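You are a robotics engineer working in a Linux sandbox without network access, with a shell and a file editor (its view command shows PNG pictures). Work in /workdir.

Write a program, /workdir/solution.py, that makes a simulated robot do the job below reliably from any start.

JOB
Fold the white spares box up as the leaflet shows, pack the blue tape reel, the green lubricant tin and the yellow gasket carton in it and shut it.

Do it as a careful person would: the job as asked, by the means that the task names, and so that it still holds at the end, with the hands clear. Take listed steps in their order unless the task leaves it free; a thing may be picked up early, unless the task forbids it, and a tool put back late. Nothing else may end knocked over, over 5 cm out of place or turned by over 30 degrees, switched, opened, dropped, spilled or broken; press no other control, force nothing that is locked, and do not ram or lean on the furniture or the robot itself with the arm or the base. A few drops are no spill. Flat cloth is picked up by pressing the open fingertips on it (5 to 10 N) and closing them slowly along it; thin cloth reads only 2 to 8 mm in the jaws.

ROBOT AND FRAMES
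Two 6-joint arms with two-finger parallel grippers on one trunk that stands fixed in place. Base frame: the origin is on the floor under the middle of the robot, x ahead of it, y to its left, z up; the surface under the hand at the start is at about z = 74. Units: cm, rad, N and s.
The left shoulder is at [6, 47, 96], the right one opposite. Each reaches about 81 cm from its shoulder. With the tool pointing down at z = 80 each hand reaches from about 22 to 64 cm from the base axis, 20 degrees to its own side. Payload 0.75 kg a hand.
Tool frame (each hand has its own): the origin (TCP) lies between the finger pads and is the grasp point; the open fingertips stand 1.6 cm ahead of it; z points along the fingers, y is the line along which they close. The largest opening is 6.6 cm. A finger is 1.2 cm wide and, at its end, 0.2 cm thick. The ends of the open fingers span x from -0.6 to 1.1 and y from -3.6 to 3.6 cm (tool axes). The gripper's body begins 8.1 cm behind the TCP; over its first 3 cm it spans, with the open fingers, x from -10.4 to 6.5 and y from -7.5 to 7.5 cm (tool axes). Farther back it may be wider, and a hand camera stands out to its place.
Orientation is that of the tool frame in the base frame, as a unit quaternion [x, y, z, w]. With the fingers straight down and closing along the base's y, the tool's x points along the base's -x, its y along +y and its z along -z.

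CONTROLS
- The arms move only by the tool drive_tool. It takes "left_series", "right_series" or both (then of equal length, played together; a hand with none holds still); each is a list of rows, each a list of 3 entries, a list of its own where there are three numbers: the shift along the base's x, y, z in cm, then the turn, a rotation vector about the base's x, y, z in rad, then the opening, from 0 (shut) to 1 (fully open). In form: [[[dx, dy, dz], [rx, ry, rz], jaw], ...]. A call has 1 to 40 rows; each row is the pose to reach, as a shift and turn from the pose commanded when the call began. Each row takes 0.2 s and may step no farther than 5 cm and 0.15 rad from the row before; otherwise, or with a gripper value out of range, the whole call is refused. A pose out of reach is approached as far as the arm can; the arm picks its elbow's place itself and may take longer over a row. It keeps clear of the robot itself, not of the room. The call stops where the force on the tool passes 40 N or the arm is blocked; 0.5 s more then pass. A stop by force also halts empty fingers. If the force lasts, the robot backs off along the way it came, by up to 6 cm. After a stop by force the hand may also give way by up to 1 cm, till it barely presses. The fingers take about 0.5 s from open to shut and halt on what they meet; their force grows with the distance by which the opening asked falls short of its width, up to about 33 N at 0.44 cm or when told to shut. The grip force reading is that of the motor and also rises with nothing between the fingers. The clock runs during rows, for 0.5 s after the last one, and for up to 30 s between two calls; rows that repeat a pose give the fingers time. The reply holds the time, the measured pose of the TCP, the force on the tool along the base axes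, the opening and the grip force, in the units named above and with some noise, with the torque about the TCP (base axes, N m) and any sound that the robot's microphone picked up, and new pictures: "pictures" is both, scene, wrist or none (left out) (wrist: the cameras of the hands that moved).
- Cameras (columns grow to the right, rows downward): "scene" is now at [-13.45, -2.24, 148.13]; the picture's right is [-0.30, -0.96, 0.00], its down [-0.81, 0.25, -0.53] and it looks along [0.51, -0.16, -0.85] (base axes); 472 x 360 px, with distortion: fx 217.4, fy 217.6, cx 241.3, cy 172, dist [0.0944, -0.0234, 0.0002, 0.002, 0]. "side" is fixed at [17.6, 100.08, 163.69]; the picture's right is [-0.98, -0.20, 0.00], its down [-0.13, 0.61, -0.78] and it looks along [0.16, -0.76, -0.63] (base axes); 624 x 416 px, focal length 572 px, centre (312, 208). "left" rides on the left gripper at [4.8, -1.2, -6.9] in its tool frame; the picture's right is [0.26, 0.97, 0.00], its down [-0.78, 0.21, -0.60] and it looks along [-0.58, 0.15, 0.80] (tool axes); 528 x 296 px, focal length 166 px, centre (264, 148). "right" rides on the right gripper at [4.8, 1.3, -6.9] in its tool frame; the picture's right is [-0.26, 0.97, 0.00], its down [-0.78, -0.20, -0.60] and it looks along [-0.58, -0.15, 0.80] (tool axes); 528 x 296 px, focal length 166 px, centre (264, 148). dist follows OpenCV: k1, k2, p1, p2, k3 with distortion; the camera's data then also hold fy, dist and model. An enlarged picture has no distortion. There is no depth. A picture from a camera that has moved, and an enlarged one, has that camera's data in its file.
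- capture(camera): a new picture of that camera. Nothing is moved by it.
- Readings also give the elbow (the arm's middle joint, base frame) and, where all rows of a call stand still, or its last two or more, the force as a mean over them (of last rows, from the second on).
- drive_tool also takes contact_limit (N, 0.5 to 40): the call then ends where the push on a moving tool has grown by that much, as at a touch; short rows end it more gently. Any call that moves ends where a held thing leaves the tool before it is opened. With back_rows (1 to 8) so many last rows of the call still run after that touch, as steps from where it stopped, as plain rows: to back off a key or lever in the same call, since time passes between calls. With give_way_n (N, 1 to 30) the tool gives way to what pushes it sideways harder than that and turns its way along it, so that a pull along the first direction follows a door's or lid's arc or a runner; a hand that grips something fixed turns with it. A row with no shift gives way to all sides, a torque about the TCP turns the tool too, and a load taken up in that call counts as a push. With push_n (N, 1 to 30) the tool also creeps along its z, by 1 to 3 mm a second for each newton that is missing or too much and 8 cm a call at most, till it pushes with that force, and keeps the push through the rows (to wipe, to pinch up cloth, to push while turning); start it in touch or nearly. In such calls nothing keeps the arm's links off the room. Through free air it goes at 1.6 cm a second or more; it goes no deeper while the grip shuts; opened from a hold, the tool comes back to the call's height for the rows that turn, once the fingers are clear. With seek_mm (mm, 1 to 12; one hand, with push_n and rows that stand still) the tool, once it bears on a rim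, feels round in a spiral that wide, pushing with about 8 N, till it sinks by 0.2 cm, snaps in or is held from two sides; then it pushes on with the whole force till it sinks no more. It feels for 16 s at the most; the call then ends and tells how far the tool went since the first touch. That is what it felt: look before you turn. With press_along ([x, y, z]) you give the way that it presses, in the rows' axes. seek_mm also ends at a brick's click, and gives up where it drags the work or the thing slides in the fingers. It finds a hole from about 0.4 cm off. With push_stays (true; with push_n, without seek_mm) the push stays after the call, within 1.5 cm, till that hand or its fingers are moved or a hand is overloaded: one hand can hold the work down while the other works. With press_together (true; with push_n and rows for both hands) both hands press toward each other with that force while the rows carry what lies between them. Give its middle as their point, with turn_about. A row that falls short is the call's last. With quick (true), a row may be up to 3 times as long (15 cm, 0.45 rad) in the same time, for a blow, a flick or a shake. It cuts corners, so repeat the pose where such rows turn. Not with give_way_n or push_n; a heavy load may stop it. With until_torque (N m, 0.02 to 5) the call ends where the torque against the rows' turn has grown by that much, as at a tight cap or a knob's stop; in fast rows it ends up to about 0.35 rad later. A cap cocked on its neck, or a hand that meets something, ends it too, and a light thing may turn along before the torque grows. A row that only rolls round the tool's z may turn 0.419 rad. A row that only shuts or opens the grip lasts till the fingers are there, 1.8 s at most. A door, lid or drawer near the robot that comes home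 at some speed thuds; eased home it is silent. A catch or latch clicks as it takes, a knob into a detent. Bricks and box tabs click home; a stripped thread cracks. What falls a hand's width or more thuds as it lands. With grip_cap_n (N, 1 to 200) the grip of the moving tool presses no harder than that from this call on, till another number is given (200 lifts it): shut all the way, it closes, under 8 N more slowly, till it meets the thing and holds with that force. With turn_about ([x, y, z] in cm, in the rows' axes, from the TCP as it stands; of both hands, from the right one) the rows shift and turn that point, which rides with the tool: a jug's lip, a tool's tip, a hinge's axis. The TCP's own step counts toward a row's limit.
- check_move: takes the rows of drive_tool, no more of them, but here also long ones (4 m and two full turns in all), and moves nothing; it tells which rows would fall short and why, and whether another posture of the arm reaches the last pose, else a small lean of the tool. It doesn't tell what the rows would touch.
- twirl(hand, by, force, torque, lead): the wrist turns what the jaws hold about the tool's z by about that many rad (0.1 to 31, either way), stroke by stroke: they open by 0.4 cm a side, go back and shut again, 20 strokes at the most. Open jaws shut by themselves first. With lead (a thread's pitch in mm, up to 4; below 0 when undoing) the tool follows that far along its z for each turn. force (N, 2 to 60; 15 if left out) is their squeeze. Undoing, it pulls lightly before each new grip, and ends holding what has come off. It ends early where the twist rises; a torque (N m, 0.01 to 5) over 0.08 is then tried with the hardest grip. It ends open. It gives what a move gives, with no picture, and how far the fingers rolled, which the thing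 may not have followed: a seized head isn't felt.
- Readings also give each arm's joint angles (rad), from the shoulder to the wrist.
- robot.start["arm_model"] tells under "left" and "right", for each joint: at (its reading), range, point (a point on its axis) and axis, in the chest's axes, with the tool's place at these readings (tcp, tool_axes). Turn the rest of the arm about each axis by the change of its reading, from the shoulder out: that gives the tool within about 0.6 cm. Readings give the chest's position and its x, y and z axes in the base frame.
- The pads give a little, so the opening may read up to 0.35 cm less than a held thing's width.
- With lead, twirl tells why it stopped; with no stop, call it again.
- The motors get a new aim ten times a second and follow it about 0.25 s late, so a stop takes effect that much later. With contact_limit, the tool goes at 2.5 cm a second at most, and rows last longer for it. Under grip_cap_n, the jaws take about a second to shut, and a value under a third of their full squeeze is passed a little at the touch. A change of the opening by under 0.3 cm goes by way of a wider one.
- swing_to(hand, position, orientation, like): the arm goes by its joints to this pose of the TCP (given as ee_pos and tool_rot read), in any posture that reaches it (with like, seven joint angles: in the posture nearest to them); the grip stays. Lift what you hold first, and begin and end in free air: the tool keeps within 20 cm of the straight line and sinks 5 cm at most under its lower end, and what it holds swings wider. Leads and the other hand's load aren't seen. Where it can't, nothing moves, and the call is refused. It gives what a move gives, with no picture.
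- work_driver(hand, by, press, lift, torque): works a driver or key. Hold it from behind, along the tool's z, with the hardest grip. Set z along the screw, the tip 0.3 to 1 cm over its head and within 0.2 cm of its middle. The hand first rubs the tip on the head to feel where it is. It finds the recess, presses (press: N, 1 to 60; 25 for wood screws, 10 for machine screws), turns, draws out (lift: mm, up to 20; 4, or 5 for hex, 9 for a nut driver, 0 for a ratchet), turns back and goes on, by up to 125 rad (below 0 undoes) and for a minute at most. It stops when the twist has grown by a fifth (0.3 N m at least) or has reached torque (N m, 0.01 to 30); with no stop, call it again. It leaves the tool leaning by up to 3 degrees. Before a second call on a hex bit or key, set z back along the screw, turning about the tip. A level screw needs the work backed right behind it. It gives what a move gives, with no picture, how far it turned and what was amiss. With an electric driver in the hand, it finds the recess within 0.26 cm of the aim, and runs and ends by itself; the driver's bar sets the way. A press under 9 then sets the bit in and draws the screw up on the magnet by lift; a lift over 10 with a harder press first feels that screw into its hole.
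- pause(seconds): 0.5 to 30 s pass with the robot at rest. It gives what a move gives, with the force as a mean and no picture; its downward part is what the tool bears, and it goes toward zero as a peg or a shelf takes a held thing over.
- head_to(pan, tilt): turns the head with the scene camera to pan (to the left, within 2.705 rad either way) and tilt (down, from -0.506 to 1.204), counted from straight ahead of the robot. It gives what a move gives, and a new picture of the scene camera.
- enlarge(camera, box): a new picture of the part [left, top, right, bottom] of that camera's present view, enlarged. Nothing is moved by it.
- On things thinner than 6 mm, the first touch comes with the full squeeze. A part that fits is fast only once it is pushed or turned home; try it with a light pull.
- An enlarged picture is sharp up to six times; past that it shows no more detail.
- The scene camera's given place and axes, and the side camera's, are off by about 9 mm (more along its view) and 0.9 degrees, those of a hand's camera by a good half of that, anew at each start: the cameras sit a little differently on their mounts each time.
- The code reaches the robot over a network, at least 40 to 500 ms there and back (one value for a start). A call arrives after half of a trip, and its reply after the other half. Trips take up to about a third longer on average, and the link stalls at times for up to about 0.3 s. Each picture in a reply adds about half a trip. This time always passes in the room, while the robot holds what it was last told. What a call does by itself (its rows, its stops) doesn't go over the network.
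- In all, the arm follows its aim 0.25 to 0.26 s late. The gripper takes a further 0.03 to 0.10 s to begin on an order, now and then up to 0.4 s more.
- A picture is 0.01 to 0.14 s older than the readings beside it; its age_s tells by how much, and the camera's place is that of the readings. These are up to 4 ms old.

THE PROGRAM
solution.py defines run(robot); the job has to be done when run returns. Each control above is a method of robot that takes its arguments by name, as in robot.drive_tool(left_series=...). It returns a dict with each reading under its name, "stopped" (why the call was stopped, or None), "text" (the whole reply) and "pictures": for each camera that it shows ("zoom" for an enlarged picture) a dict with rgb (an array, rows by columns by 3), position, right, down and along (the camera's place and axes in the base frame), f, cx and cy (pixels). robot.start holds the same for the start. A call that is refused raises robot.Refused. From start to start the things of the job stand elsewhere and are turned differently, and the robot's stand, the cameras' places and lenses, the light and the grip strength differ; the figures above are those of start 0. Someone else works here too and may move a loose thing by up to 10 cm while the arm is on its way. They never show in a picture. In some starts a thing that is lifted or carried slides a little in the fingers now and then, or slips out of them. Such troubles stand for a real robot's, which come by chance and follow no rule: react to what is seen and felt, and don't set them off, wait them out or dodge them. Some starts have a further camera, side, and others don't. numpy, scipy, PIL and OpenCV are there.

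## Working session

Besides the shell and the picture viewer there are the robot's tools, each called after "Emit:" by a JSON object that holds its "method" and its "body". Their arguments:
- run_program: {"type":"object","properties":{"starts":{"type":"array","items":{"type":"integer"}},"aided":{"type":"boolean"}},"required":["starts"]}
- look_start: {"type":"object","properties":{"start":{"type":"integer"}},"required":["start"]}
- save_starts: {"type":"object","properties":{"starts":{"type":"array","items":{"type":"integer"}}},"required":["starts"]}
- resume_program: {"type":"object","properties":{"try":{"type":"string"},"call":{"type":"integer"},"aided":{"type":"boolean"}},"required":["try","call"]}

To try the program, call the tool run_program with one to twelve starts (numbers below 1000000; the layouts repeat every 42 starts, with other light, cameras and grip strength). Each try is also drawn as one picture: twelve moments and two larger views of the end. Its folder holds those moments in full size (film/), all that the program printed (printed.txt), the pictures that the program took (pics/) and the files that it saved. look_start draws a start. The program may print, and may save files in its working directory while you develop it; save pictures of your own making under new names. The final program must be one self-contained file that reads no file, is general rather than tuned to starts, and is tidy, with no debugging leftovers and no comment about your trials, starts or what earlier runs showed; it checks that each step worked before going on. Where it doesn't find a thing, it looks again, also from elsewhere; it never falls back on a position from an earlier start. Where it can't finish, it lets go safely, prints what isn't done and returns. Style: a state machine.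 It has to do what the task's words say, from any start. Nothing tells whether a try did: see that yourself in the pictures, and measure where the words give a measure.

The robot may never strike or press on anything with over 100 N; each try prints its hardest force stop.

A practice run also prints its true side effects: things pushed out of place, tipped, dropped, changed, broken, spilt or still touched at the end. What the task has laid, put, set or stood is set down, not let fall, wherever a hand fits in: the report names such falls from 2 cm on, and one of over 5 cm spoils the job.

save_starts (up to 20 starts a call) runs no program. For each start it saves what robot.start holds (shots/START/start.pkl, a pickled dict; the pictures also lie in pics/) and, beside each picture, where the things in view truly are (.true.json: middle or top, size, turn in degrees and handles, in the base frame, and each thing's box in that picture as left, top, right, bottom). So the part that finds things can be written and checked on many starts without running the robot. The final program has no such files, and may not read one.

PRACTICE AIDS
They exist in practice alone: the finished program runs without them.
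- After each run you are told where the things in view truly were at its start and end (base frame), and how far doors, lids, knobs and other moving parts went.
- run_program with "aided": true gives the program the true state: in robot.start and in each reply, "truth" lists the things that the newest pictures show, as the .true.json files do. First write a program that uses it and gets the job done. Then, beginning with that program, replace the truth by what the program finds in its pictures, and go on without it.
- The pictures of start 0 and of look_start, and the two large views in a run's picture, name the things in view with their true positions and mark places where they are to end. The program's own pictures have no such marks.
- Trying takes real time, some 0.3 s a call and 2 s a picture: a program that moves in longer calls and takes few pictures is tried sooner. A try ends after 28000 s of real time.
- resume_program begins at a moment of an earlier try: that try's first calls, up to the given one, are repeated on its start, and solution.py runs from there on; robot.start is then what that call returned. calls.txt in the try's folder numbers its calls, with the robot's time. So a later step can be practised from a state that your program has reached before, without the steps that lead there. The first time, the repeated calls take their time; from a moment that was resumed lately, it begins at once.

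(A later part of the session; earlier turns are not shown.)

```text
truly, at the start (base frame, cm): white spares box middle [27.7, 19.2, 74.1], turned -116.0 degrees; blue tape reel middle [26.0, -0.3, 74.8], turned -98.0 degrees; white spares box inside top [27.8, 19.1, 74.3], turned -116.0 degrees; green lubricant tin middle [54.5, -3.4, 74.9], turned -78.0 degrees; yellow gasket carton middle [38.0, -4.3, 74.9], turned -177.0 degrees; black diffuser middle [31.1, -19.2, 75.2], turned -90.0 degrees; black diffuser middle [22.3, -19.2, 75.2], turned -90.0 degrees; white spares box right back ear middle [30.0, 5.5, 74.1], turned to 0.0 degrees (shut 90.0, open 0.0); white spares box right lid wing middle [37.5, 3.0, 74.1], turned to 0.0 degrees (shut 90.0, open 0.0); blue valve cap middle [46.8, 46.8, 75.7], turned -90.0 degrees; black diffuser middle [39.9, -19.2, 75.2], turned -90.0 degrees; blue valve cap middle [40.0, 46.8, 75.7], turned -90.0 degrees; white spares box right side middle [22.7, 9.0, 74.1], turned to 0.0 degrees (shut 90.0, open 0.0); white spares box left back ear middle [39.8, 25.8, 74.1], turned to 0.0 degrees (shut 90.0, open 0.0); white spares box left lid wing middle [46.4, 21.5, 74.1], turned to 0.0 degrees (shut 90.0, open 0.0); blue valve cap middle [46.8, 53.2, 75.7], turned -90.0 degrees
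truly, at the end (base frame, cm): white spares box middle [35.0, 1.5, 74.1], turned -6.0 degrees; blue tape reel middle [52.0, -47.7, 74.8], turned -161.0 degrees; white spares box inside top [35.0, 1.7, 74.3], turned -6.0 degrees; green lubricant tin middle [59.3, -15.0, 74.9], turned -90.0 degrees; yellow gasket carton middle [27.6, -35.6, 74.9], turned -161.0 degrees; white spares box lid flap middle [37.0, 18.9, 85.6], turned to 48.7 degrees (shut 90.0, open 0.0); black thumb knob middle [32.8, 46.8, 74.9], turned -90.0 degrees; cream impeller middle [31.1, -28.0, 75.0], turned -73.0 degrees; blue valve cap middle [40.0, 46.8, 75.7], turned -90.0 degrees; cream impeller middle [39.9, -28.0, 75.0], turned -56.0 degrees; cream impeller middle [22.3, -28.0, 75.0], turned -90.0 degrees; clamp bridge middle [25.8, 50.0, 74.7], turned 0.0 degrees; white spares box left lid wing middle [27.9, 14.9, 81.8], turned to 95.9 degrees (shut 90.0, open 0.0); black diffuser middle [31.1, -19.2, 75.2], turned -90.0 degrees; black thumb knob middle [32.8, 53.2, 74.9], turned -90.0 degrees; blue valve cap middle [46.8, 46.8, 75.7], turned -90.0 degrees
truly, parts that move: white spares box right back ear turns from 90 (shut) to 0 (open) degrees: 0 at the start, -69.8 to 156.6 on the way, 89.3 at the end; white spares box right lid wing turns from 90 (shut) to 0 (open) degrees: 0 at the start, 0 to 168.3 on the way, 99.1 at the end; white spares box right side turns from 90 (shut) to 0 (open) degrees: 0 at the start, -0.1 to 157.9 on the way, 90.2 at the end; white spares box left back ear turns from 90 (shut) to 0 (open) degrees: 0 at the start, -71.8 to 154.1 on the way, 89 at the end; white spares box left lid wing turns from 90 (shut) to 0 (open) degrees: 0 at the start, -0.1 to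 163.6 on the way, 95.9 at the end; white spares box right front ear turns from 90 (shut) to 0 (open) degrees: -0 at the start, -69.8 to 157.2 on the way, 89.5 at the end; white spares box back wall turns from 90 (shut) to 0 (open) degrees: -0 at the start, -0.4 to 89.7 on the way, 40 at the end; white spares box left front ear turns from 90 (shut) to 0 (open) degrees: -0 at the start, -71.8 to 158.6 on the way, 89.5 at the end
Could not pack the things: the blue tape reel was not gripped
Could not pack the things: the blue tape reel is not to be seen
Could not pack the things: the blue tape reel is not to be seen
Could not pack the things: the blue tape reel is not to be seen
Could not pack the things: the blue tape reel is not to be seen
Could not pack the things: the blue tape reel is not to be seen
Could not pack the things: the blue tape reel is not to be seen
Could not pack the things: the blue tape reel is not to be seen
Could not pack the things: the blue tape reel is not to be seen
Could not pack the things: the blue tape reel is not to be seen
Could not pack the things: the blue tape reel is not to be seen
Could not pack the things: the blue tape reel is not to be seen
Could not pack the things: the blue tape reel is not to be seen
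Could not pack the things: the blue tape reel is not to be seen
Could not pack the things: the blue tape reel is not to be seen
Could not pack the things: the blue tape reel is not to be seen
Could not pack the things: the blue tape reel is not to be seen
Could not pack the things: the blue tape reel is not to be seen
Could not pack the things: the blue tape reel is not to be seen
Could not pack the things: the blue tape reel is not to be seen
Not done: pack the things; shut the lid

start 176: the program ran to its end; ended at 2059 s after 940 calls; force stops 0; side effects: none; picture: runs/116_start176/film.png
truly, at the start (base frame, cm): white spares box middle [35.8, 15.3, 74.1], turned -66.0 degrees; blue tape reel middle [23.2, 0.0, 74.8], turned 8.0 degrees; white spares box inside top [35.9, 15.4, 74.3], turned -66.0 degrees; green lubricant tin middle [37.1, -2.3, 74.9], turned -39.0 degrees; yellow gasket carton middle [45.6, -9.4, 74.9], turned 132.0 degrees; white spares box left side middle [31.3, 25.7, 74.1], turned to 0.0 degrees (shut 90.0, open 0.0); white spares box back wall middle [43.2, 18.5, 74.1], turned to -0.0 degrees (shut 90.0, open 0.0); white spares box left back ear middle [38.6, 28.9, 74.1], turned to 0.0 degrees (shut 90.0, open 0.0); white spares box front wall middle [28.4, 12.1, 74.1], turned to -0.0 degrees (shut 90.0, open 0.0); white spares box right front ear middle [32.7, 1.6, 74.1], turned to -0.0 degrees (shut 90.0, open 0.0); white spares box left front ear middle [23.7, 22.4, 74.1], turned to -0.0 degrees (shut 90.0, open 0.0); white spares box wall top middle [26.1, 11.1, 74.1], turned to -0.0 degrees (shut 90.0, open 0.0); white spares box lid middle [50.1, 21.6, 74.1], turned to -0.0 degrees (shut 90.0,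 open 0.0); white spares box left lid wing middle [46.3, 31.1, 74.1], turned to 0.0 degrees (shut 90.0, open 0.0); black diffuser middle [31.1, -24.2, 75.2], turned -90.0 degrees; black diffuser middle [39.9, -24.2, 75.2], turned -90.0 degrees
truly, at the end (base frame, cm): white spares box middle [35.2, 1.3, 74.1], turned -8.0 degrees; blue tape reel middle [30.6, 2.3, 75.1], turned -71.0 degrees; white spares box inside top [35.2, 1.5, 74.3], turned -8.0 degrees; green lubricant tin middle [35.0, 4.5, 75.1], turned -157.0 degrees; yellow gasket carton middle [39.2, 0.0, 75.2], turned 173.0 degrees; blue valve cap middle [40.0, 41.8, 75.7], turned -90.0 degrees; black thumb knob middle [32.8, 41.8, 74.9], turned -90.0 degrees; cream impeller middle [31.1, -33.0, 75.0], turned -73.0 degrees; blue valve cap middle [40.0, 48.2, 75.7], turned -90.0 degrees; black thumb knob middle [32.8, 48.2, 74.9], turned -90.0 degrees; black diffuser middle [31.1, -24.2, 75.2], turned -90.0 degrees; clamp bridge middle [25.8, 45.0, 74.7], turned 0.0 degrees; cream impeller middle [39.9, -33.0, 75.0], turned -56.0 degrees; black diffuser middle [39.9, -24.2, 75.2], turned -90.0 degrees; blue valve cap middle [46.8, 41.8, 75.7], turned -90.0 degrees; cream impeller middle [22.3, -33.0, 75.0], turned -90.0 degrees
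truly, parts that move: white spares box left side turns from 90 (shut) to 0 (open) degrees: 0 at the start, -0.1 to 156.5 on the way, 90.9 at the end; white spares box back wall turns from 90 (shut) to 0 (open) degrees: -0 at the start, -0.4 to 90.6 on the way, 87.1 at the end; white spares box left back ear turns from 90 (shut) to 0 (open) degrees: 0 at the start, -65.1 to 156.6 on the way, 89.4 at the end; white spares box front wall turns from 90 (shut) to 0 (open) degrees: -0 at the start, -0.3 to 90.6 on the way, 89.3 at the end; white spares box right front ear turns from 90 (shut) to 0 (open) degrees: -0 at the start, -70.8 to 158.2 on the way, 89.5 at the end; white spares box left front ear turns from 90 (shut) to 0 (open) degrees: -0 at the start, -65.1 to 154.9 on the way, 89.6 at the end; white spares box wall top turns from 90 (shut) to 0 (open) degrees: -0 at the start, -0 to 98 on the way, 87.1 at the end; white spares box lid turns from 90 (shut) to 0 (open) degrees: -0 at the start, -0.3 to 93.5 on the way, 93.5 at the end
The box is folded, packed and shut.

start 178: the program ran to its end; ended at 1746 s after 922 calls; force stops 4, the hardest at 57 N; side effects: none; picture: runs/116_start178/film.png
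truly, at the start (base frame, cm): white spares box middle [44.9, 10.3, 74.1], turned 3.0 degrees; blue tape reel middle [32.3, -7.4, 74.8], turned -166.0 degrees; white spares box inside top [44.9, 10.5, 74.3], turned 3.0 degrees; green lubricant tin middle [44.9, -12.2, 74.9], turned -114.0 degrees; yellow gasket carton middle [62.5, -13.3, 74.9], turned -23.0 degrees; black diffuser middle [36.1, -29.2, 75.2], turned -90.0 degrees; black diffuser middle [44.9, -29.2, 75.2], turned -90.0 degrees; white spares box left back ear middle [33.2, 17.8, 74.1], turned to 0.0 degrees (shut 90.0, open 0.0); white spares box left lid wing middle [33.9, 25.7, 74.1], turned to 0.0 degrees (shut 90.0, open 0.0); white spares box back wall middle [44.5, 18.4, 74.1], turned to -0.0 degrees (shut 90.0, open 0.0); black diffuser middle [27.3, -29.2, 75.2], turned -90.0 degrees; white spares box lid middle [44.2, 25.9, 74.1], turned to -0.0 degrees (shut 90.0, open 0.0); white spares box left side middle [33.6, 9.8, 74.1], turned to 0.0 degrees (shut 90.0, open 0.0); white spares box inner wall middle [45.5, -2.7, 74.1], turned to 0.0 degrees (shut 90.0, open 0.0); black diffuser middle [53.7, -29.2, 75.2], turned -90.0 degrees; white spares box wall top middle [45.4, -0.2, 74.1], turned to -0.0 degrees (shut 90.0, open 0.0)
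truly, at the end (base frame, cm): white spares box middle [34.5, 2.4, 74.1], turned -9.0 degrees; blue tape reel middle [29.8, 2.8, 75.1], turned 103.0 degrees; white spares box inside top [34.5, 2.5, 74.3], turned -9.0 degrees; green lubricant tin middle [34.4, 5.7, 75.1], turned -138.0 degrees; yellow gasket carton middle [38.8, 0.6, 75.2], turned -10.0 degrees; clamp bridge middle [30.8, 40.0, 74.7], turned 0.0 degrees; black thumb knob middle [37.8, 36.8, 74.9], turned -90.0 degrees; black diffuser middle [36.1, -29.2, 75.2], turned -90.0 degrees; black diffuser middle [27.3, -29.2, 75.2], turned -90.0 degrees; black thumb knob middle [37.8, 43.2, 74.9], turned -90.0 degrees; clamp bridge middle [25.3, 40.0, 74.7], turned 0.0 degrees; cream impeller middle [36.1, -38.0, 75.0], turned -73.0 degrees; cream impeller middle [27.3, -38.0, 75.0], turned -90.0 degrees; blue valve cap middle [45.0, 36.8, 75.7], turned -90.0 degrees; blue valve cap middle [45.0, 43.2, 75.7], turned -90.0 degrees; black diffuser middle [44.9, -29.2, 75.2], turned -90.0 degrees
truly, parts that move: white spares box left back ear turns from 90 (shut) to 0 (open) degrees: 0 at the start, -77 to 151.7 on the way, 89.4 at the end; white spares box left lid wing turns from 90 (shut) to 0 (open) degrees: 0 at the start, -0.2 to 169 on the way, 97.5 at the end; white spares box back wall turns from 90 (shut) to 0 (open) degrees: -0 at the start, -0.3 to 90.7 on the way, 87.1 at the end; white spares box lid turns from 90 (shut) to 0 (open) degrees: -0 at the start, -0.5 to 93.8 on the way, 93.8 at the end; white spares box left side turns from 90 (shut) to 0 (open) degrees: 0 at the start, 0 to 160.2 on the way, 90.8 at the end; white spares box inner wall turns from 90 (shut) to 0 (open) degrees: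 0 at the start, 0 to 110 on the way, 95 at the end; white spares box wall top turns from 90 (shut) to 0 (open) degrees: -0 at the start, -0 to 89 on the way, 84 at the end; white spares box left front ear turns from 90 (shut) to 0 (open) degrees: -0 at the start, -77.1 to 154.9 on the way, 89.6 at the end
The box is folded, packed and shut.

start 180: the program ran to its end; ended at 1945 s after 850 calls; force stops 2, the hardest at 52 N; side effects: none; picture: runs/116_start180/film.png
truly, at the start (base frame, cm): white spares box middle [26.9, 3.9, 74.1], turned -87.0 degrees; blue tape reel middle [57.2, -16.6, 74.8], turned 87.0 degrees; white spares box inside top [27.1, 3.9, 74.3], turned -87.0 degrees; green lubricant tin middle [55.4, -8.2, 74.9], turned -151.0 degrees; yellow gasket carton middle [35.8, -13.2, 74.9], turned -71.0 degrees; white spares box left lid wing middle [42.2, 15.0, 74.1], turned to 0.0 degrees (shut 90.0, open 0.0); white spares box left back ear middle [34.3, 15.6, 74.1], turned to 0.0 degrees (shut 90.0, open 0.0); white spares box lid middle [42.5, 4.8, 74.1], turned to -0.0 degrees (shut 90.0, open 0.0); white spares box back wall middle [35.0, 4.3, 74.1], turned to -0.0 degrees (shut 90.0, open 0.0); white spares box left side middle [26.3, 15.2, 74.1], turned to 0.0 degrees (shut 90.0, open 0.0); white spares box lid flap middle [49.6, 5.2, 74.1], turned to 0.0 degrees (shut 90.0, open 0.0); black diffuser middle [36.1, -29.2, 75.2], turned -90.0 degrees; black diffuser middle [44.9, -29.2, 75.2], turned -90.0 degrees; black diffuser middle [27.3, -29.2, 75.2], turned -90.0 degrees; white spares box right back ear middle [35.6, -6.9, 74.1], turned to 0.0 degrees (shut 90.0, open 0.0); white spares box right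 lid wing middle [43.3, -5.5, 74.1], turned to 0.0 degrees (shut 90.0, open 0.0)
truly, at the end (base frame, cm): white spares box middle [34.6, 1.0, 74.1], turned -12.0 degrees; blue tape reel middle [29.2, 1.9, 75.1], turned -159.0 degrees; white spares box inside top [34.7, 1.2, 74.3], turned -12.0 degrees; green lubricant tin middle [34.1, 4.4, 75.1], turned -139.0 degrees; yellow gasket carton middle [38.7, -0.5, 75.2], turned -9.0 degrees; black diffuser middle [36.1, -29.2, 75.2], turned -90.0 degrees; black diffuser middle [27.3, -29.2, 75.2], turned -90.0 degrees; clamp bridge middle [30.8, 40.0, 74.7], turned 0.0 degrees; black thumb knob middle [37.8, 36.8, 74.9], turned -90.0 degrees; cream impeller middle [36.1, -38.0, 75.0], turned -73.0 degrees; cream impeller middle [27.3, -38.0, 75.0], turned -90.0 degrees; clamp bridge middle [25.3, 40.0, 74.7], turned 0.0 degrees; black thumb knob middle [37.8, 43.2, 74.9], turned -90.0 degrees; blue valve cap middle [45.0, 36.8, 75.7], turned -90.0 degrees; blue valve cap middle [45.0, 43.2, 75.7], turned -90.0 degrees; black diffuser middle [44.9, -29.2, 75.2], turned -90.0 degrees
truly, parts that move: white spares box left lid wing turns from 90 (shut) to 0 (open) degrees: 0 at the start, -0.3 to 163.6 on the way, 94.6 at the end; white spares box left back ear turns from 90 (shut) to 0 (open) degrees: 0 at the start, -74.4 to 153.5 on the way, 89.3 at the end; white spares box lid turns from 90 (shut) to 0 (open) degrees: -0 at the start, -0.5 to 93.2 on the way, 93.2 at the end; white spares box back wall turns from 90 (shut) to 0 (open) degrees: -0 at the start, -0.2 to 90.6 on the way, 87.1 at the end; white spares box left side turns from 90 (shut) to 0 (open) degrees: 0 at the start, -0.1 to 159.4 on the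 way, 89.9 at the end; white spares box lid flap turns from 90 (shut) to 0 (open) degrees: 0 at the start, 0 to 107.1 on the way, 86.3 at the end; white spares box right back ear turns from 90 (shut) to 0 (open) degrees: 0 at the start, -68.7 to 153.4 on the way, 89.3 at the end; white spares box right lid wing turns from 90 (shut) to 0 (open) degrees: 0 at the start, 0 to 168.1 on the way, 97.8 at the end
Could not clear the work place: the green lubricant tin has moved
The box is folded, packed and shut.

start 185: the program ran to its end; ended at 2392 s after 1030 calls; force stops 0; side effects: none; picture: runs/116_start185/film.png
truly, at the start (base frame, cm): white spares box middle [34.8, 28.6, 74.1], turned -71.0 degrees; blue tape reel middle [37.3, 4.7, 74.8], turned -58.0 degrees; white spares box inside top [35.0, 28.6, 74.3], turned -71.0 degrees; green lubricant tin middle [47.2, 11.3, 74.9], turned -28.0 degrees; yellow gasket carton middle [57.6, 8.9, 74.9], turned -164.0 degrees; black diffuser middle [36.1, -14.2, 75.2], turned -90.0 degrees; black diffuser middle [27.3, -14.2, 75.2], turned -90.0 degrees; black diffuser middle [44.9, -14.2, 75.2], turned -90.0 degrees; white spares box right front ear middle [30.6, 15.2, 74.1], turned to -0.0 degrees (shut 90.0, open 0.0); white spares box left side middle [31.2, 39.3, 74.1], turned to 0.0 degrees (shut 90.0, open 0.0); white spares box back wall middle [42.4, 31.2, 74.1], turned to -0.0 degrees (shut 90.0, open 0.0); white spares box left back ear middle [38.7, 41.9, 74.1], turned to 0.0 degrees (shut 90.0, open 0.0); white spares box right side middle [38.4, 17.9, 74.1], turned to 0.0 degrees (shut 90.0, open 0.0); white spares box front wall middle [27.2, 26.0, 74.1], turned to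 -0.0 degrees (shut 90.0, open 0.0); black diffuser middle [53.7, -14.2, 75.2], turned -90.0 degrees; cream impeller middle [36.1, -23.0, 75.0], turned -73.0 degrees
truly, at the end (base frame, cm): white spares box middle [34.2, 3.4, 74.1], turned -7.0 degrees; blue tape reel middle [29.3, 3.3, 75.1], turned -168.0 degrees; white spares box inside top [34.2, 3.6, 74.3], turned -7.0 degrees; green lubricant tin middle [33.6, 6.6, 75.1], turned 53.0 degrees; yellow gasket carton middle [38.7, 1.9, 75.2], turned 173.0 degrees; cream impeller middle [36.1, -23.0, 75.0], turned -73.0 degrees; cream impeller middle [27.3, -23.0, 75.0], turned -90.0 degrees; black thumb knob middle [37.8, 51.8, 74.9], turned -90.0 degrees; clamp bridge middle [30.8, 55.0, 74.7], turned 0.0 degrees; clamp bridge middle [25.3, 55.0, 74.7], turned 0.0 degrees; blue valve cap middle [45.0, 51.8, 75.7], turned -90.0 degrees; cream impeller middle [44.9, -23.0, 75.0], turned -56.0 degrees; black diffuser middle [36.1, -14.2, 75.2], turned -90.0 degrees; black diffuser middle [27.3, -14.2, 75.2], turned -90.0 degrees; black thumb knob middle [37.8, 58.2, 74.9], turned -90.0 degrees; blue valve cap middle [45.0, 58.2, 75.7], turned -90.0 degrees
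truly, parts that move: white spares box right front ear turns from 90 (shut) to 0 (open) degrees: -0 at the start, -27.9 to 160.2 on the way, 89.5 at the end; white spares box left side turns from 90 (shut) to 0 (open) degrees: 0 at the start, -0.1 to 158.5 on the way, 90 at the end; white spares box back wall turns from 90 (shut) to 0 (open) degrees: -0 at the start, -0.5 to 90.6 on the way, 87.1 at the end; white spares box left back ear turns from 90 (shut) to 0 (open) degrees: 0 at the start, -71.7 to 155.3 on the way, 89.3 at the end; white spares box right side turns from 90 (shut) to 0 (open) degrees: 0 at the start, 0 to 146.2 on the way, 89.3 at the end; white spares box front wall turns from 90 (shut) to 0 (open) degrees: -0 at the start, -0.4 to 90.6 on the way, 89.3 at the end; white spares box left front ear turns from 90 (shut) to 0 (open) degrees: -0 at the start, -71.7 to 156.9 on the way, 89.5 at the end; white spares box wall top turns from 90 (shut) to 0 (open) degrees: -0 at the start, -0.9 to 98.2 on the way, 88.3 at the end
The box is folded, packed and shut.

start 190: the program ran to its end; ended at 2044 s after 1029 calls; force stops 0; side effects: none; picture: runs/116_start190/film.png
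truly, at the start (base frame, cm): white spares box middle [32.1, 12.5, 74.1], turned -97.0 degrees; blue tape reel middle [25.4, -13.8, 74.8], turned 92.0 degrees; white spares box inside top [32.3, 12.5, 74.3], turned -97.0 degrees; green lubricant tin middle [35.6, -8.8, 74.9], turned -105.0 degrees; yellow gasket carton middle [57.2, -9.2, 74.9], turned -162.0 degrees; white spares box back wall middle [40.1, 11.5, 74.1], turned to -0.0 degrees (shut 90.0, open 0.0); white spares box left back ear middle [41.5, 22.7, 74.1], turned to 0.0 degrees (shut 90.0, open 0.0); white spares box left side middle [33.5, 23.8, 74.1], turned to 0.0 degrees (shut 90.0, open 0.0); white spares box lid middle [47.6, 10.6, 74.1], turned to -0.0 degrees (shut 90.0, open 0.0); white spares box left lid wing middle [49.2, 20.7, 74.1], turned to 0.0 degrees (shut 90.0, open 0.0); white spares box front wall middle [24.1, 13.6, 74.1], turned to -0.0 degrees (shut 90.0, open 0.0); white spares box left front ear middle [25.3, 24.8, 74.1], turned to -0.0 degrees (shut 90.0, open 0.0); white spares box right back ear middle [38.6, 0.3, 74.1], turned to 0.0 degrees (shut 90.0, open 0.0); white spares box wall top middle [21.6, 13.9, 74.1], turned to -0.0 degrees (shut 90.0, open 0.0); white spares box right side middle [30.7, 1.3, 74.1], turned to 0.0 degrees (shut 90.0, open 0.0); white spares box lid flap middle [54.7, 9.7, 74.1], turned to 0.0 degrees (shut 90.0, open 0.0)
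truly, at the end (base frame, cm): white spares box middle [35.4, 1.6, 74.1], turned -7.0 degrees; blue tape reel middle [30.7, 2.3, 75.1], turned 111.0 degrees; white spares box inside top [35.5, 1.8, 74.3], turned -7.0 degrees; green lubricant tin middle [35.1, 4.5, 75.1], turned 2.0 degrees; yellow gasket carton middle [40.0, 0.3, 75.2], turned 173.0 degrees; clamp bridge middle [30.8, 40.0, 74.7], turned 0.0 degrees; black thumb knob middle [37.8, 36.8, 74.9], turned -90.0 degrees; black diffuser middle [36.1, -29.2, 75.2], turned -90.0 degrees; black diffuser middle [27.3, -29.2, 75.2], turned -90.0 degrees; black thumb knob middle [37.8, 43.2, 74.9], turned -90.0 degrees; clamp bridge middle [25.3, 40.0, 74.7], turned 0.0 degrees; cream impeller middle [36.1, -38.0, 75.0], turned -73.0 degrees; cream impeller middle [27.3, -38.0, 75.0], turned -90.0 degrees; blue valve cap middle [45.0, 36.8, 75.7], turned -90.0 degrees; blue valve cap middle [45.0, 43.2, 75.7], turned -90.0 degrees; black diffuser middle [44.9, -29.2, 75.2], turned -90.0 degrees
truly, parts that move: white spares box back wall turns from 90 (shut) to 0 (open) degrees: -0 at the start, -0.2 to 90.6 on the way, 87.2 at the end; white spares box left back ear turns from 90 (shut) to 0 (open) degrees: 0 at the start, -66.3 to 152.8 on the way, 89.4 at the end; white spares box left side turns from 90 (shut) to 0 (open) degrees: 0 at the start, 0 to 156.9 on the way, 90.2 at the end; white spares box lid turns from 90 (shut) to 0 (open) degrees: -0 at the start, -0.5 to 94 on the way, 94 at the end; white spares box left lid wing turns from 90 (shut) to 0 (open) degrees: 0 at the start, -0.3 to 165.6 on the way, 95.6 at the end; white spares box front wall turns from 90 (shut) to 0 (open) degrees: -0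 at the start, -0.2 to 90.6 on the way, 89.3 at the end; white spares box left front ear turns from 90 (shut) to 0 (open) degrees: -0 at the start, -66.3 to 157.9 on the way, 89.5 at the end; white spares box right back ear turns from 90 (shut) to 0 (open) degrees: 0 at the start, -70.5 to 154.1 on the way, 89.4 at the end
The box is folded, packed and shut.

start 195: the program ran to its end; ended at 1888 s after 967 calls; force stops 2, the hardest at 40 N; side effects: none; picture: runs/116_start195/film.png
truly, at the start (base frame, cm): white spares box middle [40.9, 14.9, 74.1], turned -26.0 degrees; blue tape reel middle [30.8, -3.2, 74.8], turned -117.0 degrees; white spares box inside top [41.0, 15.0, 74.3], turned -26.0 degrees; green lubricant tin middle [54.1, -9.8, 74.9], turned 158.0 degrees; yellow gasket carton middle [45.2, -10.3, 74.9], turned -156.0 degrees; black diffuser middle [32.3, -24.2, 75.2], turned -90.0 degrees; black diffuser middle [41.1, -24.2, 75.2], turned -90.0 degrees; white spares box inner wall middle [35.3, 3.2, 74.1], turned to 0.0 degrees (shut 90.0, open 0.0); white spares box left side middle [30.7, 19.8, 74.1], turned to 0.0 degrees (shut 90.0, open 0.0); white spares box left front ear middle [27.2, 12.3, 74.1], turned to -0.0 degrees (shut 90.0, open 0.0); white spares box wall top middle [36.4, 5.4, 74.1], turned to -0.0 degrees (shut 90.0, open 0.0); black diffuser middle [49.9, -24.2, 75.2], turned -90.0 degrees; white spares box front wall middle [37.5, 7.6, 74.1], turned to -0.0 degrees (shut 90.0, open 0.0); white spares box left back ear middle [34.2, 27.0, 74.1], turned to 0.0 degrees (shut 90.0, open 0.0); white spares box right front ear middle [47.6, 2.5, 74.1], turned to -0.0 degrees (shut 90.0, open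 0.0); cream impeller middle [32.3, -33.0, 75.0], turned -90.0 degrees
truly, at the end (base frame, cm): white spares box middle [33.9, 1.9, 74.1], turned -7.0 degrees; blue tape reel middle [28.8, 2.4, 75.1], turned 142.0 degrees; white spares box inside top [33.9, 2.1, 74.3], turned -7.0 degrees; green lubricant tin middle [33.0, 5.2, 75.1], turned -166.0 degrees; yellow gasket carton middle [37.9, 0.9, 75.2], turned 172.0 degrees; clamp bridge middle [30.3, 45.0, 74.7], turned 0.0 degrees; clamp bridge middle [35.8, 45.0, 74.7], turned 0.0 degrees; cream impeller middle [32.3, -33.0, 75.0], turned -90.0 degrees; black diffuser middle [32.3, -24.2, 75.2], turned -90.0 degrees; black thumb knob middle [42.8, 41.8, 74.9], turned -90.0 degrees; cream impeller middle [41.1, -33.0, 75.0], turned -73.0 degrees; black diffuser middle [41.1, -24.2, 75.2], turned -90.0 degrees; black thumb knob middle [42.8, 48.2, 74.9], turned -90.0 degrees; blue valve cap middle [50.0, 41.8, 75.7], turned -90.0 degrees; blue valve cap middle [50.0, 48.2, 75.7], turned -90.0 degrees; cream impeller middle [49.9, -33.0, 75.0], turned -56.0 degrees
truly, parts that move: white spares box inner wall turns from 90 (shut) to 0 (open) degrees: 0 at the start, 0 to 105.7 on the way, 93.2 at the end; white spares box left side turns from 90 (shut) to 0 (open) degrees: 0 at the start, 0 to 160.5 on the way, 89.2 at the end; white spares box left front ear turns from 90 (shut) to 0 (open) degrees: -0 at the start, -78.1 to 155.4 on the way, 89.5 at the end; white spares box wall top turns from 90 (shut) to 0 (open) degrees: -0 at the start, -0 to 98.3 on the way, 85.9 at the end; white spares box front wall turns from 90 (shut) to 0 (open) degrees: -0 at the start, -0.2 to 90.7 on the way, 89.3 at the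 end; white spares box left back ear turns from 90 (shut) to 0 (open) degrees: 0 at the start, -78.1 to 155.9 on the way, 89.3 at the end; white spares box right front ear turns from 90 (shut) to 0 (open) degrees: -0 at the start, -72 to 158.4 on the way, 89.5 at the end; white spares box left lid wing turns from 90 (shut) to 0 (open) degrees: 0 at the start, -0.2 to 160.9 on the way, 92.3 at the end
The box is folded, packed and shut.

start 203: the program ran to its end; ended at 2279 s after 1092 calls; force stops 1, the hardest at 40 N; side effects: none; picture: runs/116_start203/film.png
truly, at the start (base frame, cm): white spares box middle [31.7, 11.1, 74.1], turned -97.0 degrees; blue tape reel middle [47.5, -8.9, 74.8], turned -48.0 degrees; white spares box inside top [31.9, 11.0, 74.3], turned -97.0 degrees; green lubricant tin middle [57.5, -5.1, 74.9], turned 80.0 degrees; yellow gasket carton middle [36.4, -12.2, 74.9], turned 128.0 degrees; white spares box left back ear middle [41.0, 21.3, 74.1], turned to 0.0 degrees (shut 90.0, open 0.0); white spares box left side middle [33.0, 22.3, 74.1], turned to 0.0 degrees (shut 90.0, open 0.0); white spares box back wall middle [39.7, 10.1, 74.1], turned to -0.0 degrees (shut 90.0, open 0.0); white spares box right side middle [30.4, -0.2, 74.1], turned to 0.0 degrees (shut 90.0, open 0.0); white spares box right back ear middle [38.3, -1.1, 74.1], turned to 0.0 degrees (shut 90.0, open 0.0); black diffuser middle [36.1, -29.2, 75.2], turned -90.0 degrees; white spares box left lid wing middle [48.7, 19.4, 74.1], turned to 0.0 degrees (shut 90.0, open 0.0); black diffuser middle [27.3, -29.2, 75.2], turned -90.0 degrees; white spares box left front ear middle [24.8, 23.3, 74.1], turned to -0.0 degrees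 (shut 90.0, open 0.0); white spares box lid middle [47.2, 9.2, 74.1], turned to -0.0 degrees (shut 90.0, open 0.0); black thumb knob middle [37.8, 36.8, 74.9], turned -90.0 degrees
truly, at the end (base frame, cm): white spares box middle [35.3, 1.6, 74.1], turned -6.0 degrees; blue tape reel middle [30.8, 2.1, 75.1], turned -57.0 degrees; white spares box inside top [35.3, 1.8, 74.3], turned -6.0 degrees; green lubricant tin middle [35.3, 4.6, 75.1], turned 66.0 degrees; yellow gasket carton middle [40.1, 0.1, 75.2], turned 175.0 degrees; clamp bridge middle [30.8, 40.0, 74.7], turned 0.0 degrees; black thumb knob middle [37.8, 36.8, 74.9], turned -90.0 degrees; black thumb knob middle [37.8, 43.2, 74.9], turned -90.0 degrees; black diffuser middle [36.1, -29.2, 75.2], turned -90.0 degrees; clamp bridge middle [25.3, 40.0, 74.7], turned 0.0 degrees; black diffuser middle [27.3, -29.2, 75.2], turned -90.0 degrees; cream impeller middle [36.1, -38.0, 75.0], turned -73.0 degrees; cream impeller middle [27.3, -38.0, 75.0], turned -90.0 degrees; blue valve cap middle [45.0, 36.8, 75.7], turned -90.0 degrees; blue valve cap middle [45.0, 43.2, 75.7], turned -90.0 degrees; black diffuser middle [44.9, -29.2, 75.2], turned -90.0 degrees
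truly, parts that move: white spares box left back ear turns from 90 (shut) to 0 (open) degrees: 0 at the start, -74.4 to 151.4 on the way, 89.3 at the end; white spares box left side turns from 90 (shut) to 0 (open) degrees: 0 at the start, 0 to 159.4 on the way, 89.9 at the end; white spares box back wall turns from 90 (shut) to 0 (open) degrees: -0 at the start, -0.2 to 90.6 on the way, 87.2 at the end; white spares box right side turns from 90 (shut) to 0 (open) degrees: 0 at the start, -0.1 to 159.7 on the way, 89.9 at the end; white spares box right back ear turns from 90 (shut) to 0 (open) degrees: 0 at the start, -75.4 to 151.6 on the way, 89.3 at the end; white spares box left lid wing turns from 90 (shut) to 0 (open) degrees: 0 at the start, -0.2 to 162 on the way, 93.7 at the end; white spares box left front ear turns from 90 (shut) to 0 (open) degrees: -0 at the start, -74.4 to 157.7 on the way, 89.5 at the end; white spares box lid turns from 90 (shut) to 0 (open) degrees: -0 at the start, -0.2 to 94.8 on the way, 94.8 at the end
The box is folded, packed and shut.

start 208: the program ran to its end; ended at 1842 s after 971 calls; force stops 0; side effects: none; picture: runs/116_start208/film.png
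truly, at the start (base frame, cm): white spares box middle [36.4, 8.9, 74.1], turned -93.0 degrees; blue tape reel middle [63.4, -10.5, 74.8], turned 148.0 degrees; white spares box inside top [36.5, 8.9, 74.3], turned -93.0 degrees; green lubricant tin middle [55.2, -13.0, 74.9], turned 71.0 degrees; yellow gasket carton middle [34.0, -13.0, 74.9], turned -153.0 degrees; black diffuser middle [32.3, -29.2, 75.2], turned -90.0 degrees; white spares box front wall middle [28.3, 9.4, 74.1], turned to -0.0 degrees (shut 90.0, open 0.0); black diffuser middle [41.1, -29.2, 75.2], turned -90.0 degrees; white spares box wall top middle [25.8, 9.5, 74.1], turned to -0.0 degrees (shut 90.0, open 0.0); white spares box left side middle [37.0, 20.2, 74.1], turned to 0.0 degrees (shut 90.0, open 0.0); white spares box left front ear middle [28.8, 20.6, 74.1], turned to -0.0 degrees (shut 90.0, open 0.0); white spares box inner wall middle [23.4, 9.6, 74.1], turned to -0.0 degrees (shut 90.0, open 0.0); white spares box back wall middle [44.4, 8.4, 74.1], turned to -0.0 degrees (shut 90.0, open 0.0); white spares box left back ear middle [45.0, 19.7, 74.1], turned to 0.0 degrees (shut 90.0, open 0.0); white spares box right side middle [35.7, -2.4, 74.1], turned to 0.0 degrees (shut 90.0, open 0.0); black diffuser middle [49.9, -29.2, 75.2], turned -90.0 degrees
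truly, at the end (base frame, cm): white spares box middle [34.4, 0.7, 74.1], turned -6.0 degrees; blue tape reel middle [29.8, 0.9, 75.1], turned -157.0 degrees; white spares box inside top [34.4, 0.8, 74.3], turned -6.0 degrees; green lubricant tin middle [33.6, 3.8, 75.1], turned 50.0 degrees; yellow gasket carton middle [38.8, -0.5, 75.2], turned 175.0 degrees; black diffuser middle [32.3, -29.2, 75.2], turned -90.0 degrees; clamp bridge middle [30.3, 40.0, 74.7], turned 0.0 degrees; cream impeller middle [32.3, -38.0, 75.0], turned -90.0 degrees; clamp bridge middle [35.8, 40.0, 74.7], turned 0.0 degrees; black diffuser middle [41.1, -29.2, 75.2], turned -90.0 degrees; cream impeller middle [41.1, -38.0, 75.0], turned -73.0 degrees; black thumb knob middle [42.8, 36.8, 74.9], turned -90.0 degrees; black thumb knob middle [42.8, 43.2, 74.9], turned -90.0 degrees; black diffuser middle [49.9, -29.2, 75.2], turned -90.0 degrees; blue valve cap middle [50.0, 36.8, 75.7], turned -90.0 degrees; blue valve cap middle [50.0, 43.2, 75.7], turned -90.0 degrees
truly, parts that move: white spares box front wall turns from 90 (shut) to 0 (open) degrees: -0 at the start, -0.2 to 90.7 on the way, 89.3 at the end; white spares box wall top turns from 90 (shut) to 0 (open) degrees: -0 at the start, -0 to 98.2 on the way, 86.8 at the end; white spares box left side turns from 90 (shut) to 0 (open) degrees: 0 at the start, 0 to 155.5 on the way, 90 at the end; white spares box left front ear turns from 90 (shut) to 0 (open) degrees: -0 at the start, -61.7 to 159.1 on the way, 89.5 at the end; white spares box inner wall turns from 90 (shut) to 0 (open) degrees: -0 at the start, -0.1 to 110.3 on the way, 92.2 at the end; white spares box back wall turns from 90 (shut) to 0 (open) degrees: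 -0 at the start, -0.3 to 90.6 on the way, 87.1 at the end; white spares box left back ear turns from 90 (shut) to 0 (open) degrees: 0 at the start, -61.7 to 156 on the way, 89.3 at the end; white spares box right side turns from 90 (shut) to 0 (open) degrees: 0 at the start, -0.1 to 158.1 on the way, 89.9 at the end
The box is folded, packed and shut.
```

```bash
cd /workdir; ls; cmp solution.py /tmp/final_116.py && echo same; wc -l src/*.py solution.py; ls runs | tail -15; ls runs/116_start170 runs/116_start170/film; cat runs/116_start170/printed.txt | head -40; ls runs/116_start170/pics | wc -l
```

```text
build.sh
cache
pics
runs
shots
solution.py
src
start0
tools
same
   236 src/arm.py
    42 src/base0.py
   175 src/calib.py
   120 src/dbg.py
    33 src/exp0.py
    11 src/exp_fetch.py
    22 src/exp_force.py
     3 src/exp_halt.py
    90 src/exp_lift.py
    22 src/exp_roll.py
   178 src/find.py
    17 src/geom0.py
    57 src/head.py
   459 src/job.py
    27 src/kin0.py
   716 src/steps.py
    93 src/track.py
   340 src/vision.py
   249 src/work.py
  2454 solution.py
  5344 total
115_start3
115_start6
115_start9
116_start169
116_start170
116_start176
116_start178
116_start180
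116_start185
116_start190
116_start193
116_start195
116_start197
116_start203
116_start208
runs/116_start170:
calls.txt
film
film.png
pics
printed.txt
solution.py

runs/116_start170/film:
00_0s.png
01_89s.png
02_152s.png
03_310s.png
04_476s.png
05_826s.png
06_1024s.png
07_1409s.png
08_1739s.png
09_2383s.png
10_2786s.png
11_3125s.png
Could not pack the things: the blue tape reel was not gripped
Could not pack the things: the blue tape reel is not to be seen
Could not pack the things: the blue tape reel is not to be seen
Could not pack the things: the blue tape reel is not to be seen
Could not pack the things: the blue tape reel is not to be seen
Could not pack the things: the blue tape reel is not to be seen
Could not pack the things: the blue tape reel is not to be seen
Could not pack the things: the blue tape reel is not to be seen
Could not pack the things: the blue tape reel is not to be seen
Could not pack the things: the blue tape reel is not to be seen
Could not pack the things: the blue tape reel is not to be seen
Could not pack the things: the blue tape reel is not to be seen
Could not pack the things: the blue tape reel is not to be seen
Could not pack the things: the blue tape reel is not to be seen
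Could not pack the things: the blue tape reel is not to be seen
Could not pack the things: the blue tape reel is not to be seen
Could not pack the things: the blue tape reel is not to be seen
Could not pack the things: the blue tape reel is not to be seen
Could not pack the things: the blue tape reel is not to be seen
Could not pack the things: the blue tape reel is not to be seen
Not done: pack the things; shut the lid
602
```

```bash
cd /workdir; cat src/find.py
```

```text
# ---------------------------------------------------------------- finding things on the table
MAP_X, MAP_Y, MAP_STEP = (5.0, 80.0), (-45.0, 65.0), 0.25
STAND_EDGE, STAND_TOP = 19.5, 85.5


def map_points(height):
    x, y = np.meshgrid(np.arange(*MAP_X, MAP_STEP), np.arange(*MAP_Y, MAP_STEP), indexing='ij')
    return np.dstack([x, y, np.full_like(x, height)])


def map_cells(points):
    return (np.asarray(points)[..., :2] - [MAP_X[0], MAP_Y[0]]) / MAP_STEP


def disc(diameter):
    return cv2.getStructuringElement(cv2.MORPH_ELLIPSE, (int(diameter / MAP_STEP) | 1,) * 2)


def morph(mask, how, diameter):
    return cv2.morphologyEx(mask.astype(np.uint8), how, disc(diameter)) > 0


def distances(mask):
    return cv2.distanceTransform((~mask).astype(np.uint8), cv2.DIST_L2, 5) * MAP_STEP


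def find_blank(view):
    """The flat blank, as the turn and place at which its outline best parts white from table brown."""
    px = view.project(map_points(TABLE + CARD))
    light, brown = view.sample(view.light, px), view.sample(view.brown, px)
    seen = view.inside(px)
    white_level = np.percentile(light[seen], 95)
    white = (light > white_level - 0.45) & seen
    table = (brown > np.median(brown[white]) + 0.25) & ~white & seen
    half = int(30 / MAP_STEP)
    white, table = (np.pad(m.astype(np.float32), half) for m in (white, table))
    best = (-np.inf,)
    for yaw in np.radians(np.arange(-180, 180, 4)):
        shape = np.zeros((2 * half + 1,) * 2, np.uint8)
        for _, _, _, outline in PANELS.values():
            corners = np.array(outline) @ turn([0, 0, yaw])[:2, :2].T / MAP_STEP + half
            cv2.fillPoly(shape, [np.round(corners[:, ::-1]).astype(np.int32)], 1)
        ring = (cv2.dilate(shape, np.ones((13, 13), np.uint8)) - shape).astype(np.float32)
        shape = shape.astype(np.float32)
        score = (cv2.matchTemplate(white, 0.3 * shape - ring, cv2.TM_CCORR)
                 + cv2.matchTemplate(table, ring - 1.5 * shape, cv2.TM_CCORR))
        i, j = np.unravel_index(np.argmax(score), score.shape)
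        if score[i, j] > best[0]:
            best = (score[i, j], MAP_X[0] + i * MAP_STEP, MAP_Y[0] + j * MAP_STEP, yaw)
    return Box([best[1], best[2], TABLE], best[3])


class Thing:
    """One of the things to pack: a flat block with rounded corners, told by its colour. Its place is under its middle."""

    def __init__(self, name, size, rounding, colour, slot):
        self.name, self.size, self.rounding, self.colour, self.slot = name, np.array(size), rounding, colour, np.array(slot)
        self.round, self.radius = rounding > 1, np.mean(size[:2]) / 2 + (rounding < 1)
        self.place, self.yaw, self.inside = None, 0.0, False

    def solid(self, place, yaw):
        """Points round its lower and upper rim."""
        a = np.linspace(0, 2 * np.pi, 32, endpoint=False) + 0.1
        out = np.c_[np.cos(a), np.sin(a)]
        rim = np.sign(out) * (self.size[:2] / 2 - self.rounding) + self.rounding * out
        return np.vstack([np.c_[rim, np.full(len(a), h)] for h in (0, self.size[2])]) @ turn(UP * yaw).T + place

    def gap(self, points):
        """How far each point is from it."""
        p = (points - self.place) @ turn(UP * self.yaw)
        beside = np.linalg.norm(np.maximum(np.abs(p[..., :2]) - self.size[:2] / 2 + self.rounding, 0), axis=-1) - self.rounding
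        return np.maximum(beside, p[..., 2] - self.size[2])

    def pixels(self, view):
        return cv2.morphologyEx(self.colour(*view.hues()).astype(np.uint8), cv2.MORPH_OPEN, np.ones((2, 2), np.uint8), anchor=(0, 0))

    def guesses(self, view, mask, near, within):
        """The places and turns at which its top best covers the pixels of its colour."""
        points = map_points(TABLE + 0.8 * self.size[2])
        px = view.project(points)
        top = morph((view.sample(mask, px) > 0) & view.inside(px), cv2.MORPH_CLOSE, 1.0).astype(np.float32)
        cells = MAP_STEP * np.dstack([*np.mgrid[-22:23, -22:23], np.full((45, 45), -99)])
        probe, scores = copy(self), []
        yaws = [0.0] if self.round else np.radians(np.arange(0, 180, 15))
        for probe.place, probe.yaw in product([np.zeros(3)], yaws):
            gap = probe.gap(cells)
            kernel = (gap < 0) - 1.0 * ((gap > 0.7) & (gap < 1.7))
            scores.append(cv2.filter2D(top, -1, kernel / np.sum(gap < 0)))
        score = np.max(scores, 0) * (np.linalg.norm(points[..., :2] - near[:2], axis=2) < within)
        for _ in range(4):
            cell = np.unravel_index(np.argmax(score), score.shape)
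            if score[cell] < 0.3:
                return
            yield points[cell] * [1, 1, 0], yaws[np.argmax([s[cell] for s in scores])]
            score[np.linalg.norm(points - points[cell], axis=2) < 3] = 0

    def match(self, view, mask, place, yaw):
        """Moves its outline onto that of the coloured patch there: (misfit in cm, place, turn)."""
        window = np.zeros(mask.shape, np.uint8)
        grown = place + (self.solid(place, yaw) - place) * [1.3, 1.3, 1]
        cv2.fillConvexPoly(window, cv2.convexHull(np.round(view.project(grown)).astype(np.int32)), 1)
        patch = np.argwhere(mask & window)[:, ::-1]
        if len(patch) < 20:
            return np.inf, place, yaw
        a = np.linspace(0, 2 * np.pi, 36, endpoint=False)
        ways = np.array([np.cos(a), np.sin(a)])
        scale = np.linalg.norm(place - view.eye) / view.f[0]

        def reach(x):
            return scale * (view.project(self.solid(np.r_[x[:2], place[2]], x[2])) @ ways).max(0)

        seen, x = scale * ((patch @ ways).max(0) + 0.5), np.r_[place[:2], yaw]
        for _ in range(10):
            miss = seen - reach(x)
            miss -= np.clip(np.median(miss[:18] + miss[18:]) / 2, -scale, 0)      # a blurred rim loses its colour
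            J = np.array([reach(x + 0.02 * e) - reach(x - 0.02 * e) for e in np.eye(3)]).T / 0.04
            weight = 1 / (1 + (miss / 0.15) ** 2)
            x += np.linalg.solve(J.T @ (J * weight[:, None]) + 0.3 * np.eye(3), J.T @ (weight * miss))
        return np.mean(np.minimum(np.abs(miss), 0.8)), np.r_[x[:2], place[2]], x[2]

    def find(self, view, box, near, within):
        """Looks for it within so many cm of a place; tells whether it was found."""
        mask = self.pixels(view)
        found = [self.match(view, mask, place + (box.origin[2] + CARD * box.holds(place)) * UP, yaw)
                 for place, yaw in self.guesses(view, mask, near, within)]
        misfit, place, yaw = min(found, key=lambda f: f[0], default=(np.inf, None, 0))
        self.misfits = [round(float(f[0]), 2) for f in found]  #dev
        if misfit < 0.3:
            self.place, self.yaw, self.inside = place, yaw, box.holds(place)
        return misfit < 0.3


def things():
    return [Thing('blue tape reel', (5.0, 5.0, 1.6), 2.5, lambda red, yellow: yellow < -0.2, (-5.0, -0.9)),
            Thing('green lubricant tin', (4.4, 4.4, 1.7), 2.2, lambda red, yellow: (red < -0.15) & (yellow > 0.05), (-1.0, 2.8)),
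            Thing('yellow gasket carton', (6.2, 4.2, 1.8), 0.05, lambda red, yellow: (yellow > 0.52) & (red < 0.3), (4.4, -1.2))]


class Clutter:
    """What else stands on the table. Small things count as low; large ones, such as the leaflet, as rising steeply from their rim."""
    LOW = 3.4

    def __init__(self, view, box, things):
        points = map_points(TABLE)
        px = view.project(points)
        light, red, yellow = (view.sample(image, px) for image in (view.light, *view.hues()))
        hidden = STAND_EDGE + (STAND_EDGE - view.eye[0]) * (STAND_TOP - TABLE) / (view.eye[2] - STAND_TOP)
        self.seen = view.inside(px) & (points[..., 0] > hidden)
        own = np.zeros(light.shape, np.uint8)
        for solid in [box.world(np.c_[p[3], np.zeros(len(p[3]))]) for p in PANELS.values()] + [t.solid(t.place, t.yaw) for t in things]:
            cv2.fillConvexPoly(own, cv2.convexHull(np.round(map_cells(view.on_table(solid))[:, ::-1]).astype(np.int32)), 1)
        known = self.seen & ~morph(own, cv2.MORPH_DILATE, 2.2)
        wood = (red > 0.09) & (yellow > 0.03) & (yellow < 0.5)
        near = known & (points[..., 0] < 58)
        grey_bench = (wood & near).sum(0) < 0.3 * near.sum(0)
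        self.wood_edge = MAP_Y[0] + MAP_STEP * np.argmax(np.cumsum(np.where(grey_bench, 1, -1) * near.any(0)))
        benches = (near & grey_bench, near & wood)
        light, red, yellow = (image - np.where(grey_bench, *(np.median(image[bench]) if bench.any() else 0 for bench in benches))
                              for image in (light, red, yellow))
        rough = cv2.morphologyEx(light, cv2.MORPH_GRADIENT, disc(0.75))
        bare_grey = (np.hypot(red, yellow) < 0.075) & (light < 0.35) & (rough < 0.13)
        free = np.where(grey_bench, bare_grey, wood & (rough < 0.24)) & (light > -0.8)
        seam = morph(np.tile(grey_bench, (len(light), 1)), cv2.MORPH_GRADIENT, 3)
        taken = morph(known & ~seam & ~morph(free | ~known, cv2.MORPH_OPEN, 2.25), cv2.MORPH_OPEN, 1.75)
        shade = cv2.blur(((light < -0.4) & (np.hypot(red, yellow) < 0.2)).astype(np.float32), disc(7).shape) > 0.7
        large = morph(taken & ~shade, cv2.MORPH_OPEN, 9)
        self.tall = distances(large) - np.minimum(distances(~large), 6)
        first = int(map_cells([hidden, 0])[0]) + 1
        taken[:first] = taken[first:first + int(6 / MAP_STEP)].any(0)
        self.low = distances(taken)

    def gap(self, points):
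        """How far each point is from the clutter."""
        i, j = np.moveaxis(np.clip(np.round(map_cells(points)), 0, np.array(self.low.shape) - 1).astype(int), -1, 0)
        above = points[..., 2] - TABLE - self.LOW
        return np.minimum(np.maximum(self.low[i, j], above), self.tall[i, j] + 0.25 * np.maximum(above, 0))
```

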